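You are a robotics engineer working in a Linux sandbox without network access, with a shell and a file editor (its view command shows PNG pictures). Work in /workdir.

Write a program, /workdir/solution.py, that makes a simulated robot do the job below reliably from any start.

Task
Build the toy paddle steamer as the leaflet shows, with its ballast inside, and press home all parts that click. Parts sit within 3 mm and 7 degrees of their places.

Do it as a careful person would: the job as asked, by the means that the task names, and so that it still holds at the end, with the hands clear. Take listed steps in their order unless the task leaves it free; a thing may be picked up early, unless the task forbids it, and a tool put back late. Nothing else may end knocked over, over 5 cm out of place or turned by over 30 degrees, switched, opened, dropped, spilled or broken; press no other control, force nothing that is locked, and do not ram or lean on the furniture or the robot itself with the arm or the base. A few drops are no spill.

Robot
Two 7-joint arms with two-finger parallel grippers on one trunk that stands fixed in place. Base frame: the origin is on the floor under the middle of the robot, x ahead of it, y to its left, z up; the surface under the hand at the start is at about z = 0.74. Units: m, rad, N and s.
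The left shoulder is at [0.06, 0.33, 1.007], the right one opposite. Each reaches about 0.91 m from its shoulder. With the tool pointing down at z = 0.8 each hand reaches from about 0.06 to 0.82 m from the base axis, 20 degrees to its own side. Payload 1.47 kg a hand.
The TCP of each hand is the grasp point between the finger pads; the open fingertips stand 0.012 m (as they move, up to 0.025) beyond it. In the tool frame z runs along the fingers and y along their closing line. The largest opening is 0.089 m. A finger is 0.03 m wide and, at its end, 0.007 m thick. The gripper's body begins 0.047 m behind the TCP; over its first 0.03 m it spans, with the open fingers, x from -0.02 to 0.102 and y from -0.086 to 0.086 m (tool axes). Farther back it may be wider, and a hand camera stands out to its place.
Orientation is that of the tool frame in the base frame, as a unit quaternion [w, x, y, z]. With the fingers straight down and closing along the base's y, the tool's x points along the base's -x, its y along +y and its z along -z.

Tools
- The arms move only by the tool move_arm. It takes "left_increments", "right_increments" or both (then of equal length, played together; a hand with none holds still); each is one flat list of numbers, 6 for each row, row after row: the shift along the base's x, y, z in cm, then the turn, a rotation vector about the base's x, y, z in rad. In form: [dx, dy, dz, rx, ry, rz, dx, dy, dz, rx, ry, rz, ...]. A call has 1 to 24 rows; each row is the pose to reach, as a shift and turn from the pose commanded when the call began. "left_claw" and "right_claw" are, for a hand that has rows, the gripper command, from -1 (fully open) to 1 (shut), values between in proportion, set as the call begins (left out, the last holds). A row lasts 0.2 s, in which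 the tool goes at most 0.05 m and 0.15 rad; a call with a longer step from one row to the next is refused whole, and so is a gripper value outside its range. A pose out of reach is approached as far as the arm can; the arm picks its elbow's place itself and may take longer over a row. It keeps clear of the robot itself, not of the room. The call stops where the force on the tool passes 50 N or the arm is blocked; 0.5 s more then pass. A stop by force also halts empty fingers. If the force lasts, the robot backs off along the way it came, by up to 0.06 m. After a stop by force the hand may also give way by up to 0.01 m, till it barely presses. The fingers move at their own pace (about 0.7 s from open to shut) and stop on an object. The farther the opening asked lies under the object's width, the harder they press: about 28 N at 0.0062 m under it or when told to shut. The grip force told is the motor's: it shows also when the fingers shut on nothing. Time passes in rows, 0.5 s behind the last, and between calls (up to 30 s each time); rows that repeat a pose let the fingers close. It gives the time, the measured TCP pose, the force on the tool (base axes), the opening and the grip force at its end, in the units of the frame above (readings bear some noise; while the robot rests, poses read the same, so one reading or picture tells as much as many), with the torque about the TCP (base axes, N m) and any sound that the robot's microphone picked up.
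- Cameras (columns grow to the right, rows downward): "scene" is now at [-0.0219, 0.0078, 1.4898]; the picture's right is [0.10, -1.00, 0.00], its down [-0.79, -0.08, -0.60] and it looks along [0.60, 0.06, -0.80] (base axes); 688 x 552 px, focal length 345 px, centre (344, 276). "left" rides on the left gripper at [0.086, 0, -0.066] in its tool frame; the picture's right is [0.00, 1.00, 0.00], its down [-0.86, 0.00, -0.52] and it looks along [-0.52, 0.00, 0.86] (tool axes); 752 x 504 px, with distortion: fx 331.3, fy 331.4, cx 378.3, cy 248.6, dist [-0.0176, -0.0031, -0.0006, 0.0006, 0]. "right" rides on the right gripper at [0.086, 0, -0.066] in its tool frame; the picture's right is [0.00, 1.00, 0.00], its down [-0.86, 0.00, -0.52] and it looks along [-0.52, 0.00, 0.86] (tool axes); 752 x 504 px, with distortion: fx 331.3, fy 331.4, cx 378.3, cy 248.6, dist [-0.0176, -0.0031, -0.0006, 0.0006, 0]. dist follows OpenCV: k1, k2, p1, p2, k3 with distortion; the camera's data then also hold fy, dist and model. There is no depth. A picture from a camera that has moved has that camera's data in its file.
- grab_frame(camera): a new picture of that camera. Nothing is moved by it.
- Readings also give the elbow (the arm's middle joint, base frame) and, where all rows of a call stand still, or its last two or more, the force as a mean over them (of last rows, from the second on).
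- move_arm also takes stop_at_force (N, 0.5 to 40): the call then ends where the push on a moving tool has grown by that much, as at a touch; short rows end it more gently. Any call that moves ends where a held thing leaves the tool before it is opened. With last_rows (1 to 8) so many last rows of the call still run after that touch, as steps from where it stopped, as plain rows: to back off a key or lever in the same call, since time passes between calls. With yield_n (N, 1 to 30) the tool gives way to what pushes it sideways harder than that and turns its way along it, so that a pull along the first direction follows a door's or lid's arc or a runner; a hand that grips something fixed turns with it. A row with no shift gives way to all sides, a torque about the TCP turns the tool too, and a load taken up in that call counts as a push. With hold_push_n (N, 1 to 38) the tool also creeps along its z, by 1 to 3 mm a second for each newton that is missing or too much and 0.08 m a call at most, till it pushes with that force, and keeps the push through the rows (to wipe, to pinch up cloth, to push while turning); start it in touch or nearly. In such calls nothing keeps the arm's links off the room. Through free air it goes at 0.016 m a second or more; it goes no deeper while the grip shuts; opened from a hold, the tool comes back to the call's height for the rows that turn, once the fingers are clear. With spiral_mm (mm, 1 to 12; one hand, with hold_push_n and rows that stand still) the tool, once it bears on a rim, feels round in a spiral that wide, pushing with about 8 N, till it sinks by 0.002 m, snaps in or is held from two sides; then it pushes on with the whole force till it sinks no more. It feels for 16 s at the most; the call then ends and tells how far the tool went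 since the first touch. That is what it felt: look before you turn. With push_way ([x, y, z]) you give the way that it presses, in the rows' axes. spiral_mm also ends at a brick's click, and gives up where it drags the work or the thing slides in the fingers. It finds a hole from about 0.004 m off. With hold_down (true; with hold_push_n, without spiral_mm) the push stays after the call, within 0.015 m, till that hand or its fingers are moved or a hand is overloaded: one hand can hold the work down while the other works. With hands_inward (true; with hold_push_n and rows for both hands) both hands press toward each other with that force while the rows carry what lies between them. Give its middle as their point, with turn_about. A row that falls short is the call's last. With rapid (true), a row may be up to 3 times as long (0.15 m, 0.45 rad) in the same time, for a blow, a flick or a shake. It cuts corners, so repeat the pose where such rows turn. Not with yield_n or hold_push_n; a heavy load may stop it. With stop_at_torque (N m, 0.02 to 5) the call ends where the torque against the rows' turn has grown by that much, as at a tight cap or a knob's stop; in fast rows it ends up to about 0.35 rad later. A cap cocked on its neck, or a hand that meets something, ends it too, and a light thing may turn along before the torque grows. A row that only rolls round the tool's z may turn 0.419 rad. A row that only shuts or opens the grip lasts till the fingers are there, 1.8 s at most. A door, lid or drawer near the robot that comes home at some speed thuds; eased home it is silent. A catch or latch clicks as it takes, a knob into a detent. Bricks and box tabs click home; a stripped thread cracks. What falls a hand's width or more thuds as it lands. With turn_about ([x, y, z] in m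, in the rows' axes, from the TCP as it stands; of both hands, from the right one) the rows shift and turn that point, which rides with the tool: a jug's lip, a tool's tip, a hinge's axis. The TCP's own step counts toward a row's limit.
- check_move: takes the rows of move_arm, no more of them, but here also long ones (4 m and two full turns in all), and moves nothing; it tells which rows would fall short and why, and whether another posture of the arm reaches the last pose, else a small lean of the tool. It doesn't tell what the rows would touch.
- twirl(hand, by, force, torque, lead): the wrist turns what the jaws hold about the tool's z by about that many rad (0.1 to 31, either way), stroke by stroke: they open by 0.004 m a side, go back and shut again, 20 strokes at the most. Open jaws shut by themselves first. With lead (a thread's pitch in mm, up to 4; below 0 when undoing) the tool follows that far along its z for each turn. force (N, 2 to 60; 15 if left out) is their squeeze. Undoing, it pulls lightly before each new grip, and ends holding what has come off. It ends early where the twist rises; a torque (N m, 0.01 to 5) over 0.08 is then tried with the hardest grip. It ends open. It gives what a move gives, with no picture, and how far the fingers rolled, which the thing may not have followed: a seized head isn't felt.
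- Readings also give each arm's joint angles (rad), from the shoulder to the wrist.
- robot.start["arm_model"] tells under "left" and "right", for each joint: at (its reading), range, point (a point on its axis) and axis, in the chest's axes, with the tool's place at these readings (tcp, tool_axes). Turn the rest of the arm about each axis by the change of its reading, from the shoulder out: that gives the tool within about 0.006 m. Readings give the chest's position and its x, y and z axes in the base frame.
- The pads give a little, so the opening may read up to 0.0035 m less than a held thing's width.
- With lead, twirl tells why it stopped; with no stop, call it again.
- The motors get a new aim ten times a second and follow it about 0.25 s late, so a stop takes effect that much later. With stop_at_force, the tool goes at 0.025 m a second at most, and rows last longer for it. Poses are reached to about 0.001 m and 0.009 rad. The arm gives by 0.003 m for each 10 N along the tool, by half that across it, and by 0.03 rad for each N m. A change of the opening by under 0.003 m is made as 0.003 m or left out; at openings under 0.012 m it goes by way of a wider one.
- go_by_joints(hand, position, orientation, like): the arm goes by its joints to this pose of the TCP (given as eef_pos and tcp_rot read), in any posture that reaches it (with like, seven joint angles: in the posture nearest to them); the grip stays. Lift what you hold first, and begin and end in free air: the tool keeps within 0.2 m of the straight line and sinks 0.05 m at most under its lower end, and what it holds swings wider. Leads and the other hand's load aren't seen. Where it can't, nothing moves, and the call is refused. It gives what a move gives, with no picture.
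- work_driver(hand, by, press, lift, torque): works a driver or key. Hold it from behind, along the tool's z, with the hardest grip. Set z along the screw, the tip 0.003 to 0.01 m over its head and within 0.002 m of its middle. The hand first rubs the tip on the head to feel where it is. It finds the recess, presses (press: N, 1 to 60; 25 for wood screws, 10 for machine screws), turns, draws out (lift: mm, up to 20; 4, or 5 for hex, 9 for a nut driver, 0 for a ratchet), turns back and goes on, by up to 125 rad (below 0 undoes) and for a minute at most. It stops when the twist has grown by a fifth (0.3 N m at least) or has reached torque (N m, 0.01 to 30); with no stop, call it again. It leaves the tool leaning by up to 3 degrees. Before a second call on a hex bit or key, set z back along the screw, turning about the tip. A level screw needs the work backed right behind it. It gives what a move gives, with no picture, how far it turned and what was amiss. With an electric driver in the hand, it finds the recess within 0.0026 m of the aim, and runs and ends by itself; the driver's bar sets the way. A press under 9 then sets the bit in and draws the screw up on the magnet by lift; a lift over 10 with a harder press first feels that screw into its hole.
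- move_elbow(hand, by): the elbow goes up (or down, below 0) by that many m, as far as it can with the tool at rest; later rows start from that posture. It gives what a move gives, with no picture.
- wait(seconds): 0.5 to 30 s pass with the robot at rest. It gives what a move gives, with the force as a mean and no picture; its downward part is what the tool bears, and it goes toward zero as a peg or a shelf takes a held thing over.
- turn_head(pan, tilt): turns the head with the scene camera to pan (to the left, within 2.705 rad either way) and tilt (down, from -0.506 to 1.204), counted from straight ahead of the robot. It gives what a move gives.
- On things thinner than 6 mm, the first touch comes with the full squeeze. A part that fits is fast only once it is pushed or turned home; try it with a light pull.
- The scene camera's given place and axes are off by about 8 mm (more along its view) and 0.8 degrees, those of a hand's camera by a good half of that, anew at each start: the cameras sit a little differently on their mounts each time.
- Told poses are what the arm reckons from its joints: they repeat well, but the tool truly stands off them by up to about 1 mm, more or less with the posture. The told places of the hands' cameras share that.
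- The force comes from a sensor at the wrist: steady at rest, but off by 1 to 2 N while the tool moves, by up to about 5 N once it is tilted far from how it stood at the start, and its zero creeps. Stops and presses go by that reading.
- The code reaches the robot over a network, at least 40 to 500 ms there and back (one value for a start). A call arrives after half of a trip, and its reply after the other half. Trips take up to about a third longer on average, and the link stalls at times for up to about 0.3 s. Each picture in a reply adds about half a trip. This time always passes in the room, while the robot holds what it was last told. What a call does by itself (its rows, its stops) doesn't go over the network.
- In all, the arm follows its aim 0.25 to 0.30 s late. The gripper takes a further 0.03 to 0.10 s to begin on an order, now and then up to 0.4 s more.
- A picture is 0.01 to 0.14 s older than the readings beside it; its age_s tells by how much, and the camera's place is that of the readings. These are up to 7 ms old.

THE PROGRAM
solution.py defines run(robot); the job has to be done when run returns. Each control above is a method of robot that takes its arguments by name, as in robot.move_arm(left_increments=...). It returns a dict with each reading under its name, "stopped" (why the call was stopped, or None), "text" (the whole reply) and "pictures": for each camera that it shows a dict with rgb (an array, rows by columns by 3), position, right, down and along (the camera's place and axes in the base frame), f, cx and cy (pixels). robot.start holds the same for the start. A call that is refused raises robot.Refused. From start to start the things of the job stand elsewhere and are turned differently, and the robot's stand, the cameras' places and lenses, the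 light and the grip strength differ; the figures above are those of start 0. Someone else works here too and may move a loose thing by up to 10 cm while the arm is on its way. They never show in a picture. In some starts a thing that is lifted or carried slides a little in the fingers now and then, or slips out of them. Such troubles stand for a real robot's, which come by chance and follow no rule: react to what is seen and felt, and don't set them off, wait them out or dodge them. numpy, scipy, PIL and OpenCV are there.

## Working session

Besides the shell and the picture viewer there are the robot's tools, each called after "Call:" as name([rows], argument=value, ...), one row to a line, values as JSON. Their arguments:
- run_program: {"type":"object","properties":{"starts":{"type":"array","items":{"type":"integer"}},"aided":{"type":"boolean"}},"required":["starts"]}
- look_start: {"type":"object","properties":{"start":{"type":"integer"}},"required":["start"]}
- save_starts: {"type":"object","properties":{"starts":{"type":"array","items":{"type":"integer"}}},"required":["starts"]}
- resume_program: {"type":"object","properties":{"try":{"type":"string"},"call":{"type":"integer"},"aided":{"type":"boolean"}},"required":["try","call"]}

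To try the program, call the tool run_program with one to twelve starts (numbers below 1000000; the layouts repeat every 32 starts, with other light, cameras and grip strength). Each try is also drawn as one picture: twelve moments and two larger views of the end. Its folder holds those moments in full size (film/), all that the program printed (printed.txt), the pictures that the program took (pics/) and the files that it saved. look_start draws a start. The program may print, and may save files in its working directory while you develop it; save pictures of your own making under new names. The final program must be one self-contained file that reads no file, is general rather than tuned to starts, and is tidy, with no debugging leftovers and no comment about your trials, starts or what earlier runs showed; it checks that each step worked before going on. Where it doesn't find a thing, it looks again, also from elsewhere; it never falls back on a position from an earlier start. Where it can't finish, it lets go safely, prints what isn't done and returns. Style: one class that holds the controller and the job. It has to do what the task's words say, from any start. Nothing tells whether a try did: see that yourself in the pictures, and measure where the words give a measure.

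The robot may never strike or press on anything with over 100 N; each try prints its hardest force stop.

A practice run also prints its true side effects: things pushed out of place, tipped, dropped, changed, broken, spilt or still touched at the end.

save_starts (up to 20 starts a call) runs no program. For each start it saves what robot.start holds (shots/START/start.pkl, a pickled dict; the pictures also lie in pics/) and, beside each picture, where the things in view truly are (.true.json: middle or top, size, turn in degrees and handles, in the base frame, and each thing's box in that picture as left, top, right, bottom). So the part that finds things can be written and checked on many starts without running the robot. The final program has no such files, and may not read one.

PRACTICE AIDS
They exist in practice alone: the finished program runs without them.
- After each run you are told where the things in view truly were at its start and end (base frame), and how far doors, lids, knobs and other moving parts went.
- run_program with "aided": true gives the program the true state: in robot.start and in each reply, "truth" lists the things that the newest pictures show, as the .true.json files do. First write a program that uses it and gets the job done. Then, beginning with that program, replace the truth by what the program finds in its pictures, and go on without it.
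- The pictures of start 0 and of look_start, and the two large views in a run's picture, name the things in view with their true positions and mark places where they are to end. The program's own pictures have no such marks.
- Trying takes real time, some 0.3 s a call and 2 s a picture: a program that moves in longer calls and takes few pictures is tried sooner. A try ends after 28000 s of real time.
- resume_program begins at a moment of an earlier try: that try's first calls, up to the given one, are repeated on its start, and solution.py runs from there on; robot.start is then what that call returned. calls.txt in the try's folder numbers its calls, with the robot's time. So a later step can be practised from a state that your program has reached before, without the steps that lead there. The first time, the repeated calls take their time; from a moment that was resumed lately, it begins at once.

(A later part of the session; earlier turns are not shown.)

```bash
cd /workdir && cat src/g_plans*; sed -n 1,300p src/h_job.py
```

```text
# ---------------------------------------------------------------- grips and plans

TIP_CLEARANCE, TAKING_GAP, LEAVING_GAP = 1.2, 7.0, 2.5
STOP_COST = 1.5


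def best_tips(face, tool, span, limits):
    """Where the fingertips, span apart outside, cover the face best and keep over the limits; and how well."""
    across, closing, along = tool[:3, :3].T
    aside, depth = np.mgrid[-20:20.1:1, -6:16.1:0.25].reshape(2, -1, 1)
    tips = face.mean(0) + aside * across + depth * along
    inside = np.minimum(15.5 - abs(face @ across - (tips @ across)[:, None]), (tips @ along)[:, None] - face @ along)
    hold = np.clip(inside / 4 - 0.2, 0, 1).mean(1) + 0.02 * np.minimum(inside, 8).mean(1) - 0.003 * abs(aside[:, 0])
    for up, level in limits:
        hold[tips @ up - 15.5 * abs(across @ up) - span / 2 * abs(closing @ up) < level + TIP_CLEARANCE] = 0
    return tips[hold.argmax()], hold.max()


@cache
def alone(kind, up, aloft):
    """A part by itself, this way up on the table or in the air, and its terrain."""
    pose = settled(kind, frame((600, 0, 0), Rotation.align_vectors([EZ], [up])[0].as_matrix()))
    pose = shift(z=200 * aloft) @ pose
    return pose, terrain([new_thing(kind, pose)])


@cache
def grips(kind, start, end):
    """The ways to hold a part from one rest to another or to its seat. Each has the tool's pose in the part's
    frame, and the way from which the fingers come: from above, or square to the faces where these slant."""
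    ways, ups = [], [tipped(rest or UPRIGHT)[2, :3] for rest in (start, end)]
    rolls = (0, 10, -10, 16, -16) if start == end == LYING and KINDS[kind].folds == ROUND else (0,)
    for pair, roll, angle in product(KINDS[kind].pairs, rolls, range(-180, 180, 10)):
        limits = [(up, (SHAPES[kind].corners @ up).min()) for up in ups[:1 if end == SEATED else 2]]
        if end == SEATED or min(up[2] for up in ups) > 0.7:
            limits.append((EZ, pair.floor + pair.sunk * (end == SEATED)))
        tool = spin(EZ, rad(roll)) @ spin(pair.axis, rad(angle)) @ frame(rotation=np.c_[np.cross(EZ, pair.axis), pair.axis, -EZ])
        slant, rise = abs(ups[0] @ pair.axis), unit(ups[0] - (ups[0] @ pair.axis) * pair.axis)
        if max(tool[:3, 2] @ up for up in ups) > -0.1 or slant > 0.8 or abs(ups[1] @ pair.axis) > 0.2:
            continue
        gap, leaving_gap = (5, 5) if roll else (min(TAKING_GAP, (FULL_OPENING - pair.width) / 2), LEAVING_GAP)
        tips, hold = best_tips(pair.points, tool, pair.width + 2 * gap + 14, limits)
        cost = pair.penalty + 4 * (1.15 - hold) + 20 * max(0, 0.25 - hold) + 2 * slant
        ends = [(alone(kind, tuple(rise.round(3)), slant > 0.01), gap),
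                (alone(kind, tuple(ups[1].round(3)), end == SEATED), leaving_gap)]
        for turn in (0, PI) if hold > 0.12 else ():
            grip = shift(*(tips - tool[:3, 2] * tip_depth(pair.width))) @ tool @ spin(EZ, turn)
            if all(crowding(pose @ grip, pair.width, room, ground)[0] < np.inf for (pose, ground), room in ends):
                ways.append(Record(tool=grip, rise=rise, width=pair.width, gap=gap, leaving_gap=leaving_gap, cost=cost))
    return ways


def station(rest, poses, cost=0.0):
    """Poses that a part may be brought to, with what it costs to go on from each."""
    return Record(rest=rest, poses=np.array(poses), cost=np.zeros(len(poses)) + cost)


def carries(kind, source, targets, ground):
    """Each way to take a part on to one of the targets, with its whole cost from each of the source's poses."""
    for target in targets:
        poses, onward = target.poses[target.cost < np.inf], target.cost[target.cost < np.inf]
        for grip in grips(kind, source.rest, target.rest) if len(poses) else ():
            for hand in SIDES:
                taking = grip.cost + awkwardness(hand, source.poses @ grip.tool, grip.width, grip.gap, ground)
                if taking.min() < np.inf:
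                    leaving = onward + awkwardness(hand, poses @ grip.tool, grip.width, grip.leaving_gap, ground)
                    yield Record(hand=hand, grip=grip, goal=poses[leaving.argmin()], rest=target.rest,
                                 costs=taking + leaving.min())


def easiest_carry(part, targets, ground):
    rest = rest_of(part)
    source = station(rest, likenesses(part.kind, part.pose) if rest in KINDS[part.kind].rests else [part.pose])
    way = min(carries(part.kind, source, targets, ground), key=lambda way: way.costs.min(), default=None)
    if way is None or way.costs.min() == np.inf:
        return None
    way.part, way.cost = part, way.costs.min()
    way.likeness = inv(part.pose) @ source.poses[way.costs.argmin()]
    return way


def turned_at(spots, kind, rest):
    """The part's poses at these spots, ROUND turns at each."""
    turns = np.array([spin(EZ, 2 * PI * k / ROUND) @ resting(kind, rest) for k in range(ROUND)])
    return np.array([shift(*spot) @ turns for spot in spots]).reshape(-1, 4, 4)


def free_places(kind, rest, room):
    """Some spots where the part can be set down, and for each turn there a cost for the want of room."""
    spots = np.mgrid[380:740:45, -440:441:45, 0:1].reshape(3, -1).T
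    clearance = np.array([under(room, placed(turned_at([spot], kind, rest), part_points(kind)), CELL).min(1) for spot in spots])
    chosen = []
    for i in np.argsort(norm(spots - (520, 0, 0), axis=1) / 20 - np.minimum(clearance.max(1), 45)):
        if len(chosen) < 12 and all(norm(spots[i] - spots[j]) > 60 for j in chosen):
            chosen.append(i)
    clearance = clearance[chosen].ravel()
    return spots[chosen], np.where(clearance > 10, np.maximum(0, 40 - clearance) / 40, np.inf)


def remoteness(hull_poses):
    """How far the boat's farther end is from the nearer shoulder."""
    ends = placed(hull_poses, np.array([(-140, 0, 0), (76, 0, 0)]))
    return np.min([norm((ends - shoulder(hand))[..., :2], axis=2) for hand in SIDES], 0).max(1)


def berths(hull, room):
    """Free places for the boat where both its ends are in easier reach."""
    place = station(UPRIGHT, turned_at(np.mgrid[440:700:20, -160:161:20, 0:1].reshape(3, -1).T, "hull", UPRIGHT))
    clearance = under(room, placed(place.poses, part_points("hull")[::3]), CELL).min(1)
    reach = remoteness(place.poses)
    place.cost = np.maximum(0, reach - 630) / 30 + np.maximum(0, 30 - clearance) / 20
    place.cost += norm(place.poses - hull.pose, axis=(1, 2)) / 200 + (1 - place.poses[:, :3, 0] @ hull.pose[:3, 0]) / 4
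    place.cost[(clearance < 10) | (reach > remoteness(hull.pose) - 30)] = np.inf
    return place


def stops(kind, rest, room, targets, ground):
    """The stations where a part may be set down to rest this way, on its way to the targets."""
    spots, cost = free_places(kind, rest, room)
    place = station(rest, turned_at(spots, kind, rest))
    onward = np.min([cost + np.inf] + [way.costs for way in carries(kind, place, targets, ground)], 0)
    alike = onward.reshape(len(spots), folds(kind, place.poses[0]), -1)
    place.cost = STOP_COST + cost + np.broadcast_to(alike.min(1, keepdims=True), alike.shape).ravel()
    leans = LEANS.get(kind, []) if rest == UPRIGHT else []
    return [place] + [station(lean, turned_at(spots, kind, lean), place.cost + 0.5) for lean in leans]


def plan_carry(part, seats, ground, room):
    """The first carry of the easiest way to a seat, which may lead by stops on the table for a new grip."""
    kind, seat, places = part.kind, station(SEATED, seats), []
    rests = [rest for rest in KINDS[kind].rests if rest != OVERTURNED and not in_holder(kind, tipped(rest))]
    rests = rests[:1] if rest_of(part) == UPRIGHT else rests
    least = min(grip.cost for grip in grips(kind, UPRIGHT, SEATED))
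    for count in range(1, 5):
        way = easiest_carry(part, places + [seat] * (not part.perched), ground)
        if count == 4 or way and way.cost < (count + 1 + part.perched) * (least + STOP_COST):
            return way
        places = [place for rest in rests for place in stops(kind, rest, room, [seat] + places, ground)]


# ---------------------------------------------------------------- the job

def joint(name, kind, base, place, overlap, press=None):
    """A part's seat: where it is on its base, and how far the two overlap there. For a part that clicks, press
    tells where the fingertips bear on it: their height, how far forward, their opening and their turn."""
    return Record(name=name, kind=kind, base=base, seat=shift(*place), overlap=overlap, press=press)


# The leaflet's steps after the hull, in their order.
STEPS = [
    [joint("ballast", "ballast", "hull", (-16, 0, 3), 7)],
    [joint("paddle wheel", "wheel", "hull", (-140, 0, 29.7), 13)],
    [joint("main deck", "deck", "hull", (0, 0, 28.3), 7, (22, -18, 20, 0))],
    [joint("long cabin", "cabin", "main deck", (-46.2, 0, 10.2), 12, (30, 0, 44, 0.52))],
    [joint("sun deck", "sun deck", "long cabin", (0, 0, 22.2), 8, (12, 0, 26, 0))],
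    [joint("aft funnel", "funnel", "sun deck", (-37, 0, 12), 12, (46, 0, 0, 0)),
     joint("fore funnel", "funnel", "sun deck", (-8, 0, 12), 12, (46, 0, 0, 0))],
    [joint("aft band", "band", "aft funnel", (0, 0, 26.1), 20),
     joint("fore band", "band", "fore funnel", (0, 0, 26.1), 20)],
    [joint("wheelhouse", "wheelhouse", "sun deck", (31, 0, 12), 8, (26, 0, 24, 0.45))],
    [joint("roof", "roof", "wheelhouse", (0, 0, 20), 6, (15, 0, 0, 0))],
    [joint("life ring", "ring", "main deck", (75.8, 0, 10), 16)],
    [joint("port barrel", "barrel", "main deck", (36, 18, 10), 9, (22, 0, 0, 0)),
     joint("starboard barrel", "barrel", "main deck", (36, -18, 10), 9, (22, 0, 0, 0))],
    [joint("mast", "mast", "main deck", (75.8, 0, 10.5), 15.5)],
    [joint("mast lamp", "lamp", "mast", (0, 0, 63.5), 10.5, (18.5, 0, 0, 0))],
]
JOINTS = sum(STEPS, [])
# Views of the table for the left hand, mirrored for the right: x, y, distance, lean, roll.
SURVEY = [(420, 420, 330, 0.1, 0), (690, 440, 320, 0.55, 0), (720, 120, 320, 0.62, 0),
          (600, 40, 300, 0.25, 1.6), (450, 80, 330, 0.1, 0), (600, 40, 300, 0.3, -1.6)]
SECOND_SURVEY = [(450, 380, 280, 0.1, 1.2), (680, 380, 280, 0.5, -1.0), (760, 150, 260, 0.7, 0.6), (480, 130, 280, 0.1, -1.2)]
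CAMERA_SPREAD = (5, 5, 5, 0.007, 0.007, 0.007, 0.006, 1.5, 1.5, 0.001)
EASY_REACH = 700
LIGHT_PUSH, PUSH_IN_GRIP, PUSH_BY_TIPS = 6, 25, 47
MOST_CARRIES, MOST_SETBACKS = 8, 6


def home(hand):
    place = np.array([480, 470 * SIDES[hand], 1030])
    return tool_pose(place, heading(place - shoulder(hand)))


def steps_between(start, end, length, turn=0.13):
    step = offset(end, start)
    count = int(max(norm(step[:3]) / length, norm(step[3:]) / turn)) + 1
    return [nudged(start, step * k / count) for k in range(1, count + 1)]


def rows_along(poses):
    """The path through the poses in rows that the arm takes at an even pace."""
    fine = [poses[0]] + [pose for start, end in zip(poses, poses[1:]) for pose in steps_between(start, end, 4, 0.015)]
    steps = np.array([offset(end, start) for start, end in zip(fine, fine[1:])])
    laps = np.cumsum(np.maximum(norm(steps[:, :3], axis=1) / 32, norm(steps[:, 3:], axis=1) / 0.12)).astype(int)
    return [fine[i + 1] for i in np.flatnonzero(np.diff(laps))] + [poses[-1]]


@cache
def finger_shape(opening):
    return shape(finger_pieces(opening))


def seat_poses(kind, seat):
    """All the poses in which a part is right in its seat."""
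    rolls = rad([0, 15, -15, 30, -30]) if kind == "wheel" else [0]
    return [pose @ spin(EY, roll) for pose in likenesses(kind, seat) for roll in rolls]


def best_fit(kind, pose, views, others, guesses):
    """Fits a part from several guesses: an origin, a step from the pose in its axes, a spread and a doubt.
    Gives the fit that agrees best, less its doubt."""
    found = []
    for origin, step, spread, doubt in guesses:
        part = new_thing(kind, origin @ nudged(np.eye(4), np.array(step, float)) @ inv(origin) @ pose)
        reaches = (6, 4, 3, 2, 1.5, 1.5) if doubt else (4, 3, 2, 1.5, 1.5)
        part.score = agreement(fit(views, [freedom([part], origin, spread)], others, reaches))
        found.append((part.score - doubt, part))
    return max(found, key=lambda entry: entry[0])[1]


class Shipwright:
    """Works the robot and builds the boat. A step that goes wrong raises RuntimeError and is begun afresh."""

    def __init__(self, robot):
        self.robot, self.clicked = robot, False
        self.note(robot.start)
        self.aim = dict(self.tool)
        self.errors = {hand: np.zeros(10) for hand in SIDES}
        self.table, self.fixtures, self.loose, self.boat = None, [], [], {}
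        self.stocked, self.adrift, self.fast = False, False, set()
        self.held, self.focus, self.venture, self.shunned = None, None, None, []

    # ------------------------------------------------------------ moving

    def note(self, reply):
        self.reply = reply
        self.tool = {hand: frame(1000 * np.array(reply[f"{hand}_eef_pos"]),
                                 Rotation.from_quat(np.roll(reply[f"{hand}_tcp_rot"], -1)).as_matrix())
                     for hand in SIDES}
        self.opening = {hand: 1000 * reply[f"{hand}_opening"] for hand in SIDES}
        self.force = {hand: np.array(reply[f"{hand}_force"]) for hand in SIDES}
        self.touched = bool(reply.get("stopped")) and "held thing" not in reply["stopped"]
        self.clicked |= any(sound in str(reply.get("heard")) for sound in ("snap", "click"))

    def follow(self, hand, poses, opening=None, pressing=False, **options):
        """Sends the tool through the poses, one a row. Tells whether it got to the last."""
        if opening is not None:
            options[f"{hand}_claw"] = float(np.clip(1 - 2 * opening / FULL_OPENING, -1, 1))
        for first in range(0, len(poses), 21):
            batch = poses[first:first + 21]
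            rows = np.array([offset(pose, self.aim[hand]) for pose in batch]) * (0.1, 0.1, 0.1, 1, 1, 1)
            self.note(self.robot.move_arm(**{f"{hand}_increments": rows.ravel().tolist()}, **options))
            miss = offset(self.tool[hand], batch[-1])
            astray = self.reply["stopped"] or not pressing and (norm(miss[:3]) > 2 or norm(miss[3:]) > 0.03)
            if astray or "now the measured" in self.reply["text"]:
                self.aim[hand] = self.tool[hand]
            else:
                self.aim[hand] = nudged(batch[-1], 0.25 * miss * (not pressing))
            if self.held and self.opening[self.held.hand] < self.held.grip.width - 4.5:
                part = self.held.part
                self.focus = apply(self.tool[hand] @ self.held.in_tool, part.shape.middle)
                self.held, self.venture = None, None
                self.forget(part)
                raise RuntimeError(f"the {part.kind} has slipped out of the fingers")
            if astray:
                return False
        return True

    def slide(self, hand, target, pace=30.0, **options):
        """Goes straight to the target, pace mm a row, unless it touches something. Tells whether it got there."""
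        for _ in range(3):
            arrived = self.follow(hand, steps_between(self.aim[hand], target, pace), **options)
            if arrived or self.touched:
                break
        return arrived

    def grip(self, hand, opening):
        self.follow(hand, [self.aim[hand]] * 2, opening)

    def things(self, *without):
        """All that is known on the table. With the hull goes what it carries."""
        afloat = any(other is self.boat.get("hull") for other in without if other)
        return [thing for thing in (*self.fixtures, *self.loose, *(() if afloat else self.boat.values()))
                if not any(thing is other for other in without)]

    def forget(self, part):
        self.loose = [other for other in self.loose if other is not part]

    def bulk(self, hand):
        """Points on the hand and on what it holds, in the tool's frame."""
        load = [apply(self.held.in_tool, part_points(self.held.part.kind))] if self.held else []
        return np.vstack([finger_points(2 * round(self.opening[hand] / 2)), BODY_POINTS, *load])

    def ground(self):
        return terrain(self.things(self.held and self.held.part))

    def travel(self, hand, target):
        """Goes to the target, over everything that is in the way."""
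        for _ in range(4):
            path = np.array(route(hand, self.aim[hand], target))
            points = np.concatenate([placed(path, self.bulk(hand)), links(hand, path)], 1)
            lift = np.maximum(0, 16 - headroom(self.ground().coarse, points))
            needed = path[:, 2, 3] + lift
            beside = np.clip(np.arange(len(path)) + [[-1], [1]], 0, len(path) - 1)
            needed = np.maximum(needed, (needed * (lift > 0))[beside].max(0))
            heights = np.minimum(np.maximum.accumulate(needed), np.maximum.accumulate(needed[::-1])[::-1])
            high = [shift(z=height - pose[2, 3]) @ pose for height, pose in zip(heights, path)]
            if self.follow(hand, rows_along([path[0], high[0]]) + rows_along(high) + rows_along([high[-1], target])):
                return
            if self.touched:
                break
        raise RuntimeError(f"the {hand} arm did not get where it was sent")

    def rest(self, hand):
        """Takes the hand out of the way and sets its elbow upright."""
        target = home(hand)
        if norm(offset(self.aim[hand], target)) > 5:
            self.travel(hand, target)
        joints = posture(hand, target).joints
        if abs(self.reply[f"{hand}_joint angles"] - joints).max() > 0.25:
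            turn = np.roll(Rotation.from_matrix(target[:3, :3]).as_quat(), 1)
            self.note(self.robot.go_by_joints(hand=hand, position=(target[:3, 3] / 1000).tolist(),
                                              orientation=turn.tolist(), like=joints.tolist()))
            self.aim[hand] = self.tool[hand]

    def rest_both(self):
        for hand in sorted(SIDES, key=lambda hand: self.tool[hand][2, 3]):
            self.rest(hand)

    # ------------------------------------------------------------ looking

    def look(self, hand):
        picture = self.robot.grab_frame(camera=hand)["pictures"][hand]
        fingers = Record(shape=finger_shape(round(self.opening[hand])), pose=self.tool[hand])
        view = new_view(picture, self.errors[hand], [fingers])
        view.hand, view.tool = hand, self.tool[hand]
        return view

    def survey(self, plan):
        views = []
        for hand, side in SIDES.items():
            self.rest_both()
            self.grip(hand, FULL_OPENING)
            for x, y, distance, lean, roll in plan:
                self.travel(hand, viewing_pose(hand, np.array([x, side * y, TABLE]), distance, lean, side * roll))
                views.append(self.look(hand))
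        return views

    def look_round(self, point, distance, hand=None, sides=(1, 0, -1)):
        """Pictures of the point from several sides."""
        hand, views = hand or min(SIDES, key=lambda hand: norm(point - shoulder(hand))), []
        self.rest_both()
        self.grip(hand, FULL_OPENING)
        ground = terrain(self.things(), self.table)
        for side in sides:
            choices = list(product((0, 30, 60, 100), np.arange(0, 0.9, 0.1), (1.3, 0.7)))
            poses = np.array([viewing_pose(hand, point, distance + more, lean, side * roll) for more, lean, roll in choices])
            cost = awkwardness(hand, shift(z=-15) @ poses, FULL_OPENING, 0, ground) + np.array(choices) @ (0.03, 0.3, -1)
            if cost.min() < np.inf:
                self.travel(hand, poses[cost.argmin()])
                views.append(self.look(hand))
        return views

    def calibrate(self, views, things, reaches):
        """Fits the things and the cameras' errors to the views together."""
        cameras = {hand: freedom([view for view in views if view.hand == hand], None, CAMERA_SPREAD) for hand in SIDES}
        for hand, camera in cameras.items():
            camera.step = self.errors[hand]
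        fit(views, [play(thing) for thing in things], things, reaches, cameras.values())
        self.errors = {hand: camera.step for hand, camera in cameras.items()}

    def missing(self):
        counts = {kind: KINDS[kind].count - sum(thing.kind == kind for thing in self.things()) for kind in KINDS}
        return {kind: count for kind, count in counts.items() if count > 0}

    def take_stock(self):
        """Finds the table, the leaflet and all parts, and learns how the cameras sit."""
        views, hulls, self.loose = [], [], []
        for plan in (SURVEY, SECOND_SURVEY):
            if not hulls:
                views += self.survey(plan)
                self.table, leaflet = find_table(views)
                reddest = sorted(views, key=lambda view: -tinted(view, "red").sum())[:5]
                hulls = distinct(sum((find("hull", [view], self.table, [leaflet], 1, 0.35) for view in reddest), []))
        if not hulls:
            raise RuntimeError("the hull is not to be seen")
        hull = max(hulls, key=lambda hull: hull.evidence)
        self.fixtures, self.boat["hull"], hull.aboard = [leaflet], hull, np.eye(4)
        self.calibrate(views, [hull], (16, 16, 12, 9, 6, 4, 2.5))
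        self.spot(views)
        self.calibrate(views, [hull, *self.loose], (8, 6, 4, 4, 2.5, 1.5))
        for hand in SIDES:
            views += self.look_round(middle_of(hull), 160, hand, (1, -1))
        self.calibrate(views, [hull, *self.loose], (8, 6, 4, 2.5, 2.5, 1.5, 1.5, 1.5))
        self.table, self.fixtures[0] = find_table(views)
        self.loose = []
        self.spot(views)
        self.stocked = True
        self.search(views)

    def admit(self, part, views):
        """Adds a part that was found to the loose ones."""
        if part.kind == "barrel" and hole_evidence(part, views) < 0:
            turn_over(part)
        if in_holder(part.kind, part.pose):
            self.fixtures[1:] = [new_thing("holder", shift(*part.pose[:2, 3], TABLE))]
        self.loose.append(part)

    def spot(self, views):
        """Adds the missing parts that the views show on the table."""
        self.fixtures[1:] = []
        for kind, count in self.missing().items():
            for part in find(kind, views, self.table, self.things(), count):
                self.admit(part, views)

    def refit(self, part, views):
        """Fits a part that should still be where it was. Gives how well it does, or None if the views hardly show it."""
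        seen = new_thing(part.kind, part.pose, perched=part.perched)
        views, others = nearest_views(views, middle_of(part), 3), self.things(part)
        matches = fit(views, [play(seen, 3, 0.5)], others, (9, 6, 4, 2.5, 1.5, 1.5))
        if edge_count(matches) < 0.05 * len(part.shape.core):
            return None
        rate(seen, matches, views, others)
        if seen.score > 0.45:
            part.pose, part.score = seen.pose if part.perched else settled(part.kind, seen.pose), seen.score
        return seen.score

    def fit_boat(self, views, centre):
        """Fits the boat as a whole. Gives how well it agrees with the views, or None if they hardly show it."""
        hull = self.boat["hull"]
        level = shift(*hull.pose[:2, 3], TABLE) @ spin(EZ, heading(hull.pose[:3, 0]))
        seen = [new_thing(part.kind, level @ part.aboard) for part in self.boat.values()]
        whole = freedom([part for part in seen if part.kind != "wheel"], shift(*centre), (5, 5, 0.7, 0.003, 0.003, 0.05))
        matches = fit(views, [whole], seen + self.things(hull, self.held and self.held.part), (12, 8, 5, 3, 2, 1.5))
        if edge_count(matches) < 60:
            return None
        if agreement(matches) > 0.45:
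            self.moor_at(seen[0].pose)
```

```bash
cd /workdir && sed -n 301,650p src/h_job.py
```

```text
        return agreement(matches)

    def moor_at(self, pose):
        """Notes that the hull, with all it carries, is at this pose."""
        for part in self.boat.values():
            part.pose = pose @ part.aboard

    def recognise(self, views):
        """Brings what is known of the table into line with the views."""
        hull = self.boat["hull"]
        score = self.fit_boat(views, middle_of(hull))
        if score is None and self.adrift or score is not None and score < 0.68:
            body = shape(sum((moved(part.aboard, part.shape.pieces) for part in self.boat.values() if part.kind != "wheel"), []))
            fits = [(score or 0, hull.pose)]
            for found in find("hull", views, self.table, self.fixtures, 1, 0.3, body):
                self.moor_at(found.pose)
                fits.append((self.fit_boat(views, middle_of(hull)) or 0, hull.pose))
            score, pose = max(fits, key=lambda entry: entry[0])
            self.moor_at(pose)
        self.adrift = self.adrift if score is None else score < 0.45
        for part in self.loose:
            near = [view for view in views if norm(view.pose[:3, 3] - middle_of(part)) < 450]
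            if (score := self.refit(part, near)) is not None and score < 0.35:
                self.forget(part)

    def examine(self, kind, point):
        """Looks closely at a point where a missing part may be."""
        views, known = self.look_round(point, 190 + SHAPES[kind].extent / 2), self.things()
        found = [part for part in locate(kind, point[:2], views, known) if fits_among(part, known)]
        if len(views) > 1 and not any(part.score > 0.78 for part in found):
            found += [part for part in locate_perched(kind, point, views, known) if fits_among(part, known)]
        for part in distinct(found)[:1]:
            if part.score > 0.45:
                self.admit(part, views)

    def search(self, views):
        """Looks for what is missing: closely where the views hint at it, then over the whole table."""
        tried = []
        for plan in (SURVEY, SECOND_SURVEY, None):
            for kind, count in {} if self.adrift else self.missing().items():
                points = [middle_of(part) for part in find(kind, views, self.table, self.things(), count, 0.55)]
                for point in points + glimpses(kind, views, self.table, self.things(), 3):
                    if kind in self.missing() and all(other != kind or norm(point - place) > 15 for other, place in tried):
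                        tried.append((kind, point))
                        self.examine(kind, point)
            if plan and (self.adrift or self.missing()):
                views = self.survey(plan)
                self.recognise(views)
        if self.adrift:
            raise RuntimeError("the boat is not to be seen")

    def sits(self, step, views):
        """Whether the views show the part in its seat."""
        part = self.boat[step.name]
        self.fit_boat(views, part.pose[:3, 3])
        origin, free = frame(middle_of(part), part.pose[:3, :3]), part.kind == "wheel"
        guesses = [(origin, (0, 0, 0, 0, phase, 0), (0.5, 0.5, 0.7, 0.015, 0.1 if free else 0.015, 0.015), 0)
                   for phase in (rad(np.arange(-30, 30, 10)) if free else (0,))]
        guesses += [(origin, (x, y, z, 0, 0, 0), (2, 2, 2, 0.08, 0.3 if free else 0.08, 0.05), 0.12)
                    for x, y, z in product((-1.5, 1.5), (-1.5, 1.5), (3, 7))]
        seen = best_fit(part.kind, part.pose, views, self.things(part), guesses)
        axis = 1 if free else 2
        return (seen.score > 0.4 and norm(middle_of(seen) - middle_of(part)) < 2.5
                and seen.pose[:3, axis] @ part.pose[:3, axis] > np.cos(rad(6)))

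    def verify(self, step, views):
        """Makes sure that a part is in its seat, by a closer look if need be. If it is not, it counts as missing."""
        self.focus = middle_of(self.boat[step.name])
        if not self.sits(step, views) and not self.sits(step, self.look_round(self.focus, 170)):
            del self.boat[step.name]
            raise RuntimeError(f"the {step.name} is not in its seat")

    # ------------------------------------------------------------ handling

    def pick(self, way):
        """Takes the part up. Tells whether it did: a barrel that turns out to lie the other way round needs a new plan."""
        hand, grip, part = way.hand, way.grip, way.part
        self.focus, self.venture = middle_of(part), part.pose @ way.likeness @ grip.tool
        rise = (part.pose @ way.likeness)[:3, :3] @ grip.rise
        self.rest_both()
        self.grip(hand, grip.width + 2 * grip.gap)
        self.travel(hand, shift(*50 * rise) @ self.venture)
        view = self.look(hand)
        score = self.fit_boat([view], middle_of(part)) if part.kind == "hull" else self.refit(part, [view])
        if (score or 0) < 0.45:
            self.give_up_on(part, f"the {part.kind} is not where it was")
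        if part.kind == "barrel" and hole_evidence(part, [view]) < -0.1:
            turn_over(part)
            return False
        grasp = part.pose @ way.likeness @ grip.tool
        top = min((apply(part.pose, part.shape.corners) @ rise).max(), grasp[:3, 3] @ rise + 15)
        tips = (apply(grasp, finger_points(2 * round(self.opening[hand] / 2))) @ rise).min()
        self.slide(hand, shift(*max(0, top + 8 - tips) * rise) @ grasp)
        if not self.slide(hand, grasp, 3, stop_at_force=6) and norm(offset(self.tool[hand], grasp)) > 2:
            self.give_up_on(part, f"the fingers met something over the {part.kind}")
        self.grip(hand, 0)
        if not -4 < self.opening[hand] - grip.width < 2:
            self.give_up_on(part, f"the fingers missed the {part.kind}")
        ideal = inv(grip.tool)
        in_tool = nudged(ideal, offset(inv(self.tool[hand]) @ part.pose @ way.likeness, ideal) * (1, 0, 1, 0, 1, 0))
        haven = (way.goal, way.rest) if part.perched else (part.pose @ way.likeness, rest_of(part))
        self.held = Record(hand=hand, part=part, grip=grip, in_tool=in_tool, down=-grasp[2, :3], haven=haven)
        self.slide(hand, shift(z=20) @ self.aim[hand], 5)
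        return True

    def give_up_on(self, part, reason):
        """Ends the step, and has the part looked for anew."""
        self.forget(part)
        self.adrift = part.kind == "hull"
        raise RuntimeError(reason)

    def fit_held(self, views):
        """Finds how the part lies in the fingers, where it may have slid downward or, less likely, swung."""
        held = self.held
        riding = [Record(**vars(view)) for view in views]
        for view in riding:
            view.pose, view.screens = inv(view.tool) @ view.pose, [Record(shape=view.screens[0].shape, pose=np.eye(4))]
        pads = shift(z=tip_depth(held.grip.width) - 6)
        downs = np.linspace(*(np.arctan2(down[0], down[2]) for down in (held.down, -self.tool[held.hand][2, :3])), 3)
        guesses = [(pads, np.zeros(6), (0.7, 0.5, 0.5, 0.006, 0.012, 0.006), 0)]
        guesses += [(pads @ spin(EY, down), (0, 0, z, 0, 0, 0), (0.6, 0.5, 2, 0.006, 0.012, 0.006), 0.08)
                    for down, z in product(np.unique(downs.round(1)), (2, 4, 6, 9, 12))]
        guesses += [(pads, (0, 0, z, 0, swing, 0), (1, 0.5, 1.5, 0.006, 0.1, 0.006), 0.22)
                    for z, swing in product((0, 4), (0, -0.12, 0.12, -0.25, 0.25))]
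        held.in_tool = best_fit(held.part.kind, held.in_tool, riding, [], guesses).pose
        for view in views:
            view.screens.append(new_thing(held.part.kind, view.tool @ held.in_tool))

    def release(self):
        """Opens the fingers a little and lifts them clear."""
        held, self.held = self.held, None
        self.grip(held.hand, held.grip.width + 2 * held.grip.leaving_gap)
        self.slide(held.hand, shift(z=45) @ self.aim[held.hand], 8)

    def set_down(self, goal, rest):
        held = self.held
        hand, part = held.hand, held.part
        self.focus, self.venture = apply(goal, part.shape.middle), goal @ held.grip.tool
        self.travel(hand, shift(z=20) @ goal @ inv(held.in_tool))
        self.fit_held([self.look(hand)])
        target = goal @ inv(held.in_tool)
        self.slide(hand, shift(z=15 if in_holder(part.kind, goal) else 7) @ target)
        self.slide(hand, shift(z=-3) @ target, 0.8, stop_at_force=3)
        part.pose = settled(part.kind, goal if rest in KINDS[part.kind].rests else goal @ inv(tipped(rest)))
        part.perched = False
        if part.kind == "hull":
            self.moor_at(part.pose)
        self.release()

    def sight(self, step, in_base):
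        """Looks at the held part and at its seat from both sides. Gives the tool's pose that seats it."""
        held, base = self.held, self.boat[step.base]
        hand, ground, views = held.hand, self.ground(), []
        target = shift(z=step.overlap + 12) @ base.pose @ in_base @ inv(held.in_tool)
        reach = np.ptp(apply(held.in_tool, held.part.shape.corners)[:, 1]) / 2 + 14
        for side in (1, -1):
            pose = within_reach(hand, shift(*(side * reach * unit(target[:3, 1] * (1, 1, 0)))) @ target)
            lift = max(0, 16 - headroom(ground.coarse, placed(pose, self.bulk(hand)))[0])
            self.travel(hand, within_reach(hand, shift(z=lift) @ pose))
            views.append(self.look(hand))
        self.fit_held(views)
        if (self.fit_boat(views, base.pose[:3, 3]) or 0) < 0.45:
            self.adrift = True
            raise RuntimeError("the boat is not where it was")
        near = new_thing(base.kind, base.pose)
        fit(views, [freedom([near], near.pose, (0.4, 0.4, 0.3, 0.002, 0.002, 0.005))], self.things(held.part, base)
            if base.kind != "hull" else [], (2.5, 1.5, 1.5))
        return near.pose @ in_base @ inv(held.in_tool)

    def insert(self, step, in_base):
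        """Lowers the held part into its seat, feeling round for it if need be. Gives the tool's pose with the part home."""
        hand, free = self.held.hand, step.kind == "wheel"
        for _ in range(3):
            target = self.sight(step, in_base)
            self.travel(hand, shift(z=step.overlap + 4) @ target)
            self.slide(hand, shift(z=0.5 if free else -2.5) @ target, 1.2, stop_at_force=4)
            if self.tool[hand][2, 3] - target[2, 3] > 2.4 and not free:
                self.follow(hand, [self.aim[hand]] * 2, hold_push_n=10, spiral_mm=3, push_way=[0, 0, -1])
                self.aim[hand] = self.tool[hand]
                self.slide(hand, shift(z=-4) @ self.tool[hand], 1, stop_at_force=2)
            if self.clicked or self.tool[hand][2, 3] - target[2, 3] < 3.5:
                return target
            self.slide(hand, shift(z=step.overlap + 4) @ self.aim[hand], 4)
        raise RuntimeError(f"the {step.name} does not go into its seat")

    def push(self, hand, force, lowest):
        """Pushes straight down, harder step by step, till the part clicks, and eases off again."""
        zero, felt = self.force[hand], np.zeros(3)
        for _ in range(20):
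            if self.clicked or felt[2] > force or self.tool[hand][2, 3] < lowest:
                break
            deeper = shift(*0.3 * felt[:2], -min(3.5, 0.5 + (force - felt[2]) / 2)) @ self.aim[hand]
            if not self.follow(hand, [deeper] * 2, pressing=True):
                break
            felt = self.force[hand] - zero
        self.slide(hand, self.tool[hand], 8)

    def press(self, step):
        """Presses a part home with the fingertips."""
        part, (height, forward, opening, turn) = self.boat[step.name], step.press
        tips = shift(forward, 0, height + tip_depth(opening)) @ spin(EX, PI)
        poses = np.array([likeness @ tips @ spin(EZ, angle) for likeness in likenesses(part.kind, part.pose)
                          for angle in (turn, -turn, PI + turn, PI - turn)])
        ground = terrain(self.things(), self.table, self.shunned)
        costs = {hand: awkwardness(hand, shift(z=1.5) @ poses, opening, 0, ground)
                 + norm(poses - self.tool[hand], axis=(1, 2)) / 500 for hand in SIDES}
        hand = min(SIDES, key=lambda hand: costs[hand].min())
        if costs[hand].min() == np.inf:
            raise RuntimeError(f"there is no way to press the {step.name}")
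        self.focus, self.venture, self.clicked = middle_of(part), poses[costs[hand].argmin()], False
        on_part = inv(part.pose) @ self.venture
        self.rest(next(other for other in SIDES if other != hand))
        self.travel(hand, shift(z=35) @ self.venture)
        self.grip(hand, opening)
        self.verify(step, [view := self.look(hand)])
        if view.tool is not self.tool[hand]:
            self.rest_both()
            self.grip(hand, opening)
        target = part.pose @ on_part
        self.travel(hand, shift(z=8) @ target)
        self.slide(hand, shift(z=-2) @ target, 1.2, stop_at_force=4)
        self.push(hand, PUSH_BY_TIPS, target[2, 3] - 3)
        self.slide(hand, shift(z=35) @ self.aim[hand], 8)
        if not self.clicked:
            raise RuntimeError(f"the {step.name} does not click")
        self.fast.add(step.name)

    def seat(self, step, goal):
        held, base = self.held, self.boat[step.base]
        hand, part = held.hand, held.part
        self.focus, self.venture, self.clicked = goal[:3, 3], goal @ held.grip.tool, False
        target = self.insert(step, inv(base.pose) @ goal)
        if step.kind != "wheel":
            self.push(hand, PUSH_IN_GRIP if step.press else LIGHT_PUSH, target[2, 3] - 2)
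        self.forget(part)
        part.pose, part.aboard, self.boat[step.name] = base.pose @ step.seat, base.aboard @ step.seat, part
        if step.press and self.clicked:
            self.fast.add(step.name)
        self.release()
        if not step.press:
            self.verify(step, [self.look(hand)])

    # ------------------------------------------------------------ the steps

    def plan(self, choices):
        """The easiest way to bring a loose part nearer to one of these seats."""
        ways = []
        for step, part in product(choices, self.loose):
            if part.kind == step.kind:
                seats, others = seat_poses(step.kind, self.boat[step.base].pose @ step.seat), self.things(part)
                way = plan_carry(part, seats, terrain(others, self.table, self.shunned), room_left(self.table, others))
                if way:
                    way.step = step
                    ways.append(way)
        return min(ways, key=lambda way: way.cost, default=None)

    def fetch_boat(self):
        """Brings the boat nearer if an end of it is hard to reach, while it is low enough to be gripped."""
        hull = self.boat["hull"]
        if remoteness(hull.pose) > EASY_REACH and "long cabin" not in self.boat:
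            others = self.things(hull)
            ground = terrain(others, self.table, self.shunned)
            way = easiest_carry(hull, [berths(hull, room_left(self.table, others))], ground)
            if way and self.pick(way):
                self.set_down(way.goal, UPRIGHT)

    def advance(self, choices):
        """Takes a part to one of these seats, or to a place where it can be gripped better."""
        self.fetch_boat()
        way = self.plan(choices)
        if not way:
            for part in self.loose:
                if part.kind == choices[0].kind:
                    self.focus = middle_of(part)
                    self.forget(part)
            raise RuntimeError(f"there is no way to fit the {choices[0].name}")
        if self.pick(way):
            self.seat(way.step, way.goal) if way.rest == SEATED else self.set_down(way.goal, way.rest)

    def unpressed(self):
        return [step for step in JOINTS if step.press and step.name in self.boat and step.name not in self.fast]

    def work(self):
        """Does the leaflet's steps that are left, and at the end looks at the parts that only lie in their seats."""
        for choices in STEPS:
            for _ in range(MOST_CARRIES):
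                for step in self.unpressed():
                    self.press(step)
                left = [step for step in choices if step.name not in self.boat]
                if not left:
                    break
                self.advance(left)
            else:
                raise RuntimeError(f"the {left[0].name} takes too many new grips")
        views = self.look_round(apply(self.boat["hull"].pose, (-25, 0, 60)), 230)
        for step in JOINTS:
            if not step.press and step.kind not in ("ballast", "mast"):
                self.verify(step, views)

    def let_go(self):
        """Sets down what is held and takes the hands away."""
        if self.held:
            self.slide(self.held.hand, shift(z=25) @ self.aim[self.held.hand], 5)
            self.set_down(*self.held.haven)
        for hand in SIDES:
            if self.tool[hand][2, 3] < TABLE + 180:
                self.grip(hand, min(FULL_OPENING, self.opening[hand] + 6))
                self.slide(hand, shift(z=50) @ self.aim[hand], 8)
        self.rest_both()

    def recover(self):
        """Looks afresh round the place of a mishap, and finds again whatever has moved."""
        views = self.look_round(np.r_[self.focus[:2], TABLE + 20], 260) if self.focus is not None else []
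        self.recognise(views)
        self.search(views)

    def build(self):
        setbacks, most_built = 0, 0
        while setbacks < MOST_SETBACKS:
            try:
                self.let_go()
                self.recover() if self.stocked else self.take_stock()
                self.work()
                break
            except (RuntimeError, self.robot.Refused) as trouble:
                print(f"Setback: {trouble}.")
                self.shunned, self.venture = self.shunned + [self.venture] * (self.venture is not None), None
                built = len(self.boat) + len(self.fast)
                setbacks, most_built = 1 if built > most_built else setbacks + 1, max(built, most_built)
        for _ in range(3):
            try:
                self.let_go()
                break
            except (RuntimeError, self.robot.Refused) as trouble:
                print(f"While letting go: {trouble}.")
        undone = [f"the {step.name} is not fitted" for step in JOINTS if step.name not in self.boat]
        undone += [f"the {step.name} is not pressed home" for step in self.unpressed()]
        print("Not done: " + "; ".join(undone) + "." if undone else "The paddle steamer is built.")


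def run(robot):
    Shipwright(robot).build()
```

```bash
cd /workdir && cat dev/sub.py dev/lib.py dev/t_plan.py dev/m.py; ls runs runs/* | head -80
```

```text
def sub(f,a,b,n=1):
    f='/workdir/'+f
    s=open(f).read(); assert s.count(a)>=1,(f,a); open(f,'w').write(s.replace(a,b) if n==0 else s.replace(a,b,n))
def between(f,a,b,new):
    f='/workdir/'+f
    s=open(f).read(); i=s.index(a); j=s.index(b,i) if b else len(s); open(f,'w').write(s[:i]+new+s[j:])
import glob,pickle,json,sys,os,time
for f in sorted(glob.glob('/workdir/src/[a-h]_*.py')): exec(compile(open(f).read(),f,'exec'))
NAMES={'toy hull':'hull','ballast block':'ballast','paddle wheel':'wheel','funnel band':'band','toy mast':'mast','life ring':'ring','main deck':'deck','long cabin':'cabin','sun deck':'sun deck','wheelhouse':'wheelhouse','wheelhouse roof':'roof','toy funnel':'funnel','toy barrel':'barrel'}
def q2m(q): return Rotation.from_quat([q[1],q[2],q[3],q[0]]).as_matrix()
def truth_things(T):
    out=[]
    for t in T:
        k=NAMES.get(t['name'])
        if not k: continue
        c=np.array(t['centre'])*1000; S=SHAPES[k]; R=spin(EZ,rad(t['yaw']))
        if k=='funnel': R=R@spin(EY,PI/2)
        if k=='barrel': R=R@spin(EZ,PI)@spin(EY,PI/2)
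        P=shift(*c)@R@shift(*-S.middle)
        if k!='mast': P[2,3]+=740-apply(P,S.corners)[:,2].min()
        out.append(Record(kind=k,shape=S,pose=P))
    return out
def start_truth(s):
    T={}
    for c in ['scene','left','right']:
        for t in json.load(open(f'/workdir/shots/{s}/pics/000_{c}.true.json'))['things']: T[(t['name'],tuple(t['centre']))]=t
    return truth_things(T.values())
def draw(v,things,f=2,col=(255,255,255),others=None):
    im=cv2.resize(np.clip(v.image,0,255).astype(np.uint8)[:,:,::-1],None,fx=f,fy=f,interpolation=cv2.INTER_CUBIC)
    for t in things:
        X,_,_=visible_edges(v,t,things if others is None else others)
        if len(X):
            for u in (project(v,X)+.5)*f-.5: cv2.circle(im,(int(u[0]*16),int(u[1]*16)),10,col if t.kind not in('cabin','deck','mast','ballast') else (255,0,0),-1,cv2.LINE_AA,4)
    return im
np.set_printoptions(suppress=True,linewidth=220,precision=2)
def load_dump(f,errors=None):
    d=pickle.load(open(f,'rb'))
    if d['picture']['rgb'].ndim<3: d['picture']['rgb']=cv2.imdecode(d['picture']['rgb'],1)
    v=new_view(d['picture'],d['errors'] if errors is None else errors[d['hand']],[Record(shape=finger_shape(round(d['opening'])),pose=d['tool'])])
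    v.hand,v.tool,v.name=d['hand'],d['tool'],os.path.basename(f)[:-4]; v.things=[new_thing(k,p) for k,p in d['things']]; v.held=d.get('held')
    return v
def show(e): return (e*(1,1,1,1e3,1e3,1e3,1e3,1,1,1e3)).round(1)
def crop(v,things,focus,size=(500,400),f=4,flip=True):
    c=(project(v,focus[None])[0]*f).astype(int); im=np.pad(draw(v,things,f),((size[1],size[1]),(size[0],size[0]),(0,0)))
    a=im[c[1]+size[1]//2:c[1]+size[1]//2+size[1],c[0]+size[0]//2:c[0]+size[0]//2+size[0]]
    return np.ascontiguousarray(a[::-1,::-1] if flip else a)
def sheet(ims,cols,out='/tmp/m.png'):
    ims=list(ims)
    while len(ims)%cols: ims.append(ims[0]*0)
    cv2.imwrite(out,np.vstack([np.hstack(ims[i:i+cols]) for i in range(0,len(ims),cols)]))
exec(open('/workdir/dev/lib.py').read())
def desc(w):
    A=w.part.pose@w.likeness@w.grip.tool; B=w.goal@w.grip.tool
    return f"{w.hand[0]}{w.cost:.1f} t{np.degrees(np.arccos(-A[2,2])):.0f}/{np.degrees(np.arccos(-B[2,2])):.0f} q{posture(w.hand,A).joints[6]:.1f}/{posture(w.hand,B).joints[6]:.1f}"
LEAF={1:(813,38,1.5),2:(848,31,3),3:(801,-48,1.5),5:(822,0,0),7:(896,147,3),8:(826,24,0),9:(826,-26,0),12:(920,-28,9),14:(858,62,10.5),15:(785,-81,-10.5),0:(795,77,0)}
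def layout(s):
    TH=load_survey(s)[1] if os.path.exists(f'/workdir/runs/006_start{s}') else start_truth(s)
    S=Shipwright.__new__(Shipwright); S.held=None
    x,y,a=LEAF.get(s,(880,30,0)); S.fixtures=[new_thing('leaflet',shift(x,y,TABLE)@spin(EZ,rad(a)))]
    S.boat={'hull':[t for t in TH if t.kind=='hull'][0]}; S.loose=[t for t in TH if t.kind!='hull']
    for t in S.loose: t.pose=settled(t.kind,t.pose)
    S.fixtures+=[new_thing('holder',shift(*t.pose[:2,3],TABLE)) for t in TH if t.kind=='mast']
    S.table=(GRID[...,0]>330)&(GRID[...,1]>-600)&(GRID[...,1]<660)
    return S
N=__name__;__name__='x'; exec(open('/workdir/dev/t_fit.py').read())
if N=='__main__':
  for s in map(int,sys.argv[1].split(',')):
    S=layout(s); out=[]; t0=time.time()
    for ch in STEPS:
        ch=list(ch)
        while ch:
            P=[t for t in S.loose if t.kind==ch[0].kind]; txt=''
            for leg in range(5):
                w=S.plan(ch)
                if not w: break
                txt+=' '+desc(w)
                if w.rest==SEATED: break
                w.part.pose=settled(w.part.kind,w.goal@(inv(tipped(LEANING)) if w.rest==LEANING else np.eye(4)))
            if w: st,p=w.step,w.part
            else: st=ch[0]; p=P[0] if P else None; txt+=' NONE '+(str(middle_of(p)[:2].round()) if p else '?')
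            if 'NONE [' in txt or leg or st.kind in('funnel','barrel') or w and w.cost>3.5: out.append(st.kind+txt)
            S.loose=[t for t in S.loose if t is not p]; ch=[c for c in ch if c is not st]
            S.boat[st.name]=new_thing(st.kind,S.boat[st.base].pose@st.seat)
    H=S.boat['hull'].pose
    print(s,round(time.time()-t0),'s hull',H[:2,3].round(),round(np.degrees(heading(H[:3,0]))),'; '.join(out),flush=True)
import sys,cv2,numpy as np,os
# m.py cols scale x0,y0,x1,y1 files -> /tmp/m.png
cols,sc,box=int(sys.argv[1]),float(sys.argv[2]),[int(x) for x in sys.argv[3].split(',')]
ims=[]
for f in sys.argv[4:]:
    im=cv2.imread(f)[box[1]:box[3],box[0]:box[2]]
    im=cv2.resize(im,None,fx=sc,fy=sc,interpolation=cv2.INTER_CUBIC if sc>=1 else cv2.INTER_AREA)
    cv2.putText(im,os.path.basename(f)[:-4],(4,14),0,0.5,(0,255,255),1); ims.append(im)
while len(ims)%cols: ims.append(ims[0]*0)
cv2.imwrite('/tmp/m.png',np.vstack([np.hstack(ims[i:i+cols]) for i in range(0,len(ims),cols)]))
runs:
002_start1
003_start0
004_start0
005_start0
006_start1
006_start12
006_start14
006_start15
006_start2
006_start3
006_start5
006_start7
006_start8
006_start9
007_start1
008_start0
008_start1
008_start2
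008_start7
009_start0
009_start1
009_start2
009_start3
009_start4
009_start5

runs/002_start1:
pics

runs/003_start0:
all.pkl
calls.txt
film
film.png
l_0.075_-0.13.pkl
l_0.075_0.13.pkl
l_0.075_0.pkl
l_0.15_-0.13.pkl
l_0.15_0.13.pkl
l_0.15_0.pkl
l_0.235_-0.13.pkl
l_0.235_0.13.pkl
l_0.235_0.pkl
pics
printed.txt
solution.py

runs/004_start0:
ballast_145_0_0.125.pkl
ballast_55_0_0.125.pkl
band_-90_0_0.12.pkl
band_0_-20_0.12.pkl
band_0_31_0.14.pkl
barrel_-175_0_0.12.pkl
barrel_-265_-20_0.12.pkl
barrel_-85_-20_0.12.pkl
bow_-5_31_0.155.pkl
bow_85_0_0.135.pkl
cabin_111_-15_0.125.pkl
cabin_201_0_0.13.pkl
cabin_21_-10_0.125.pkl
cabin_21_31_0.15.pkl
calls.txt
cap_0_0_0.135.pkl
cap_90_-15_0.125.pkl
deck_10_0_0.16.pkl
deck_86_-20_0.16.pkl
deck_86_0_0.18.pkl
deckaft_10_-20_0.125.pkl
deckaft_86_25_0.14.pkl
film
film.png
funnel_116_0_0.13.pkl
funnel_206_-10_0.13.pkl
funnel_26_0_0.13.pkl
funnelb_-157_0_0.12.pkl
funnelb_-247_-20_0.12.pkl
funnelb_-67_-20_0.12.pkl
house_0_25_0.145.pkl
```

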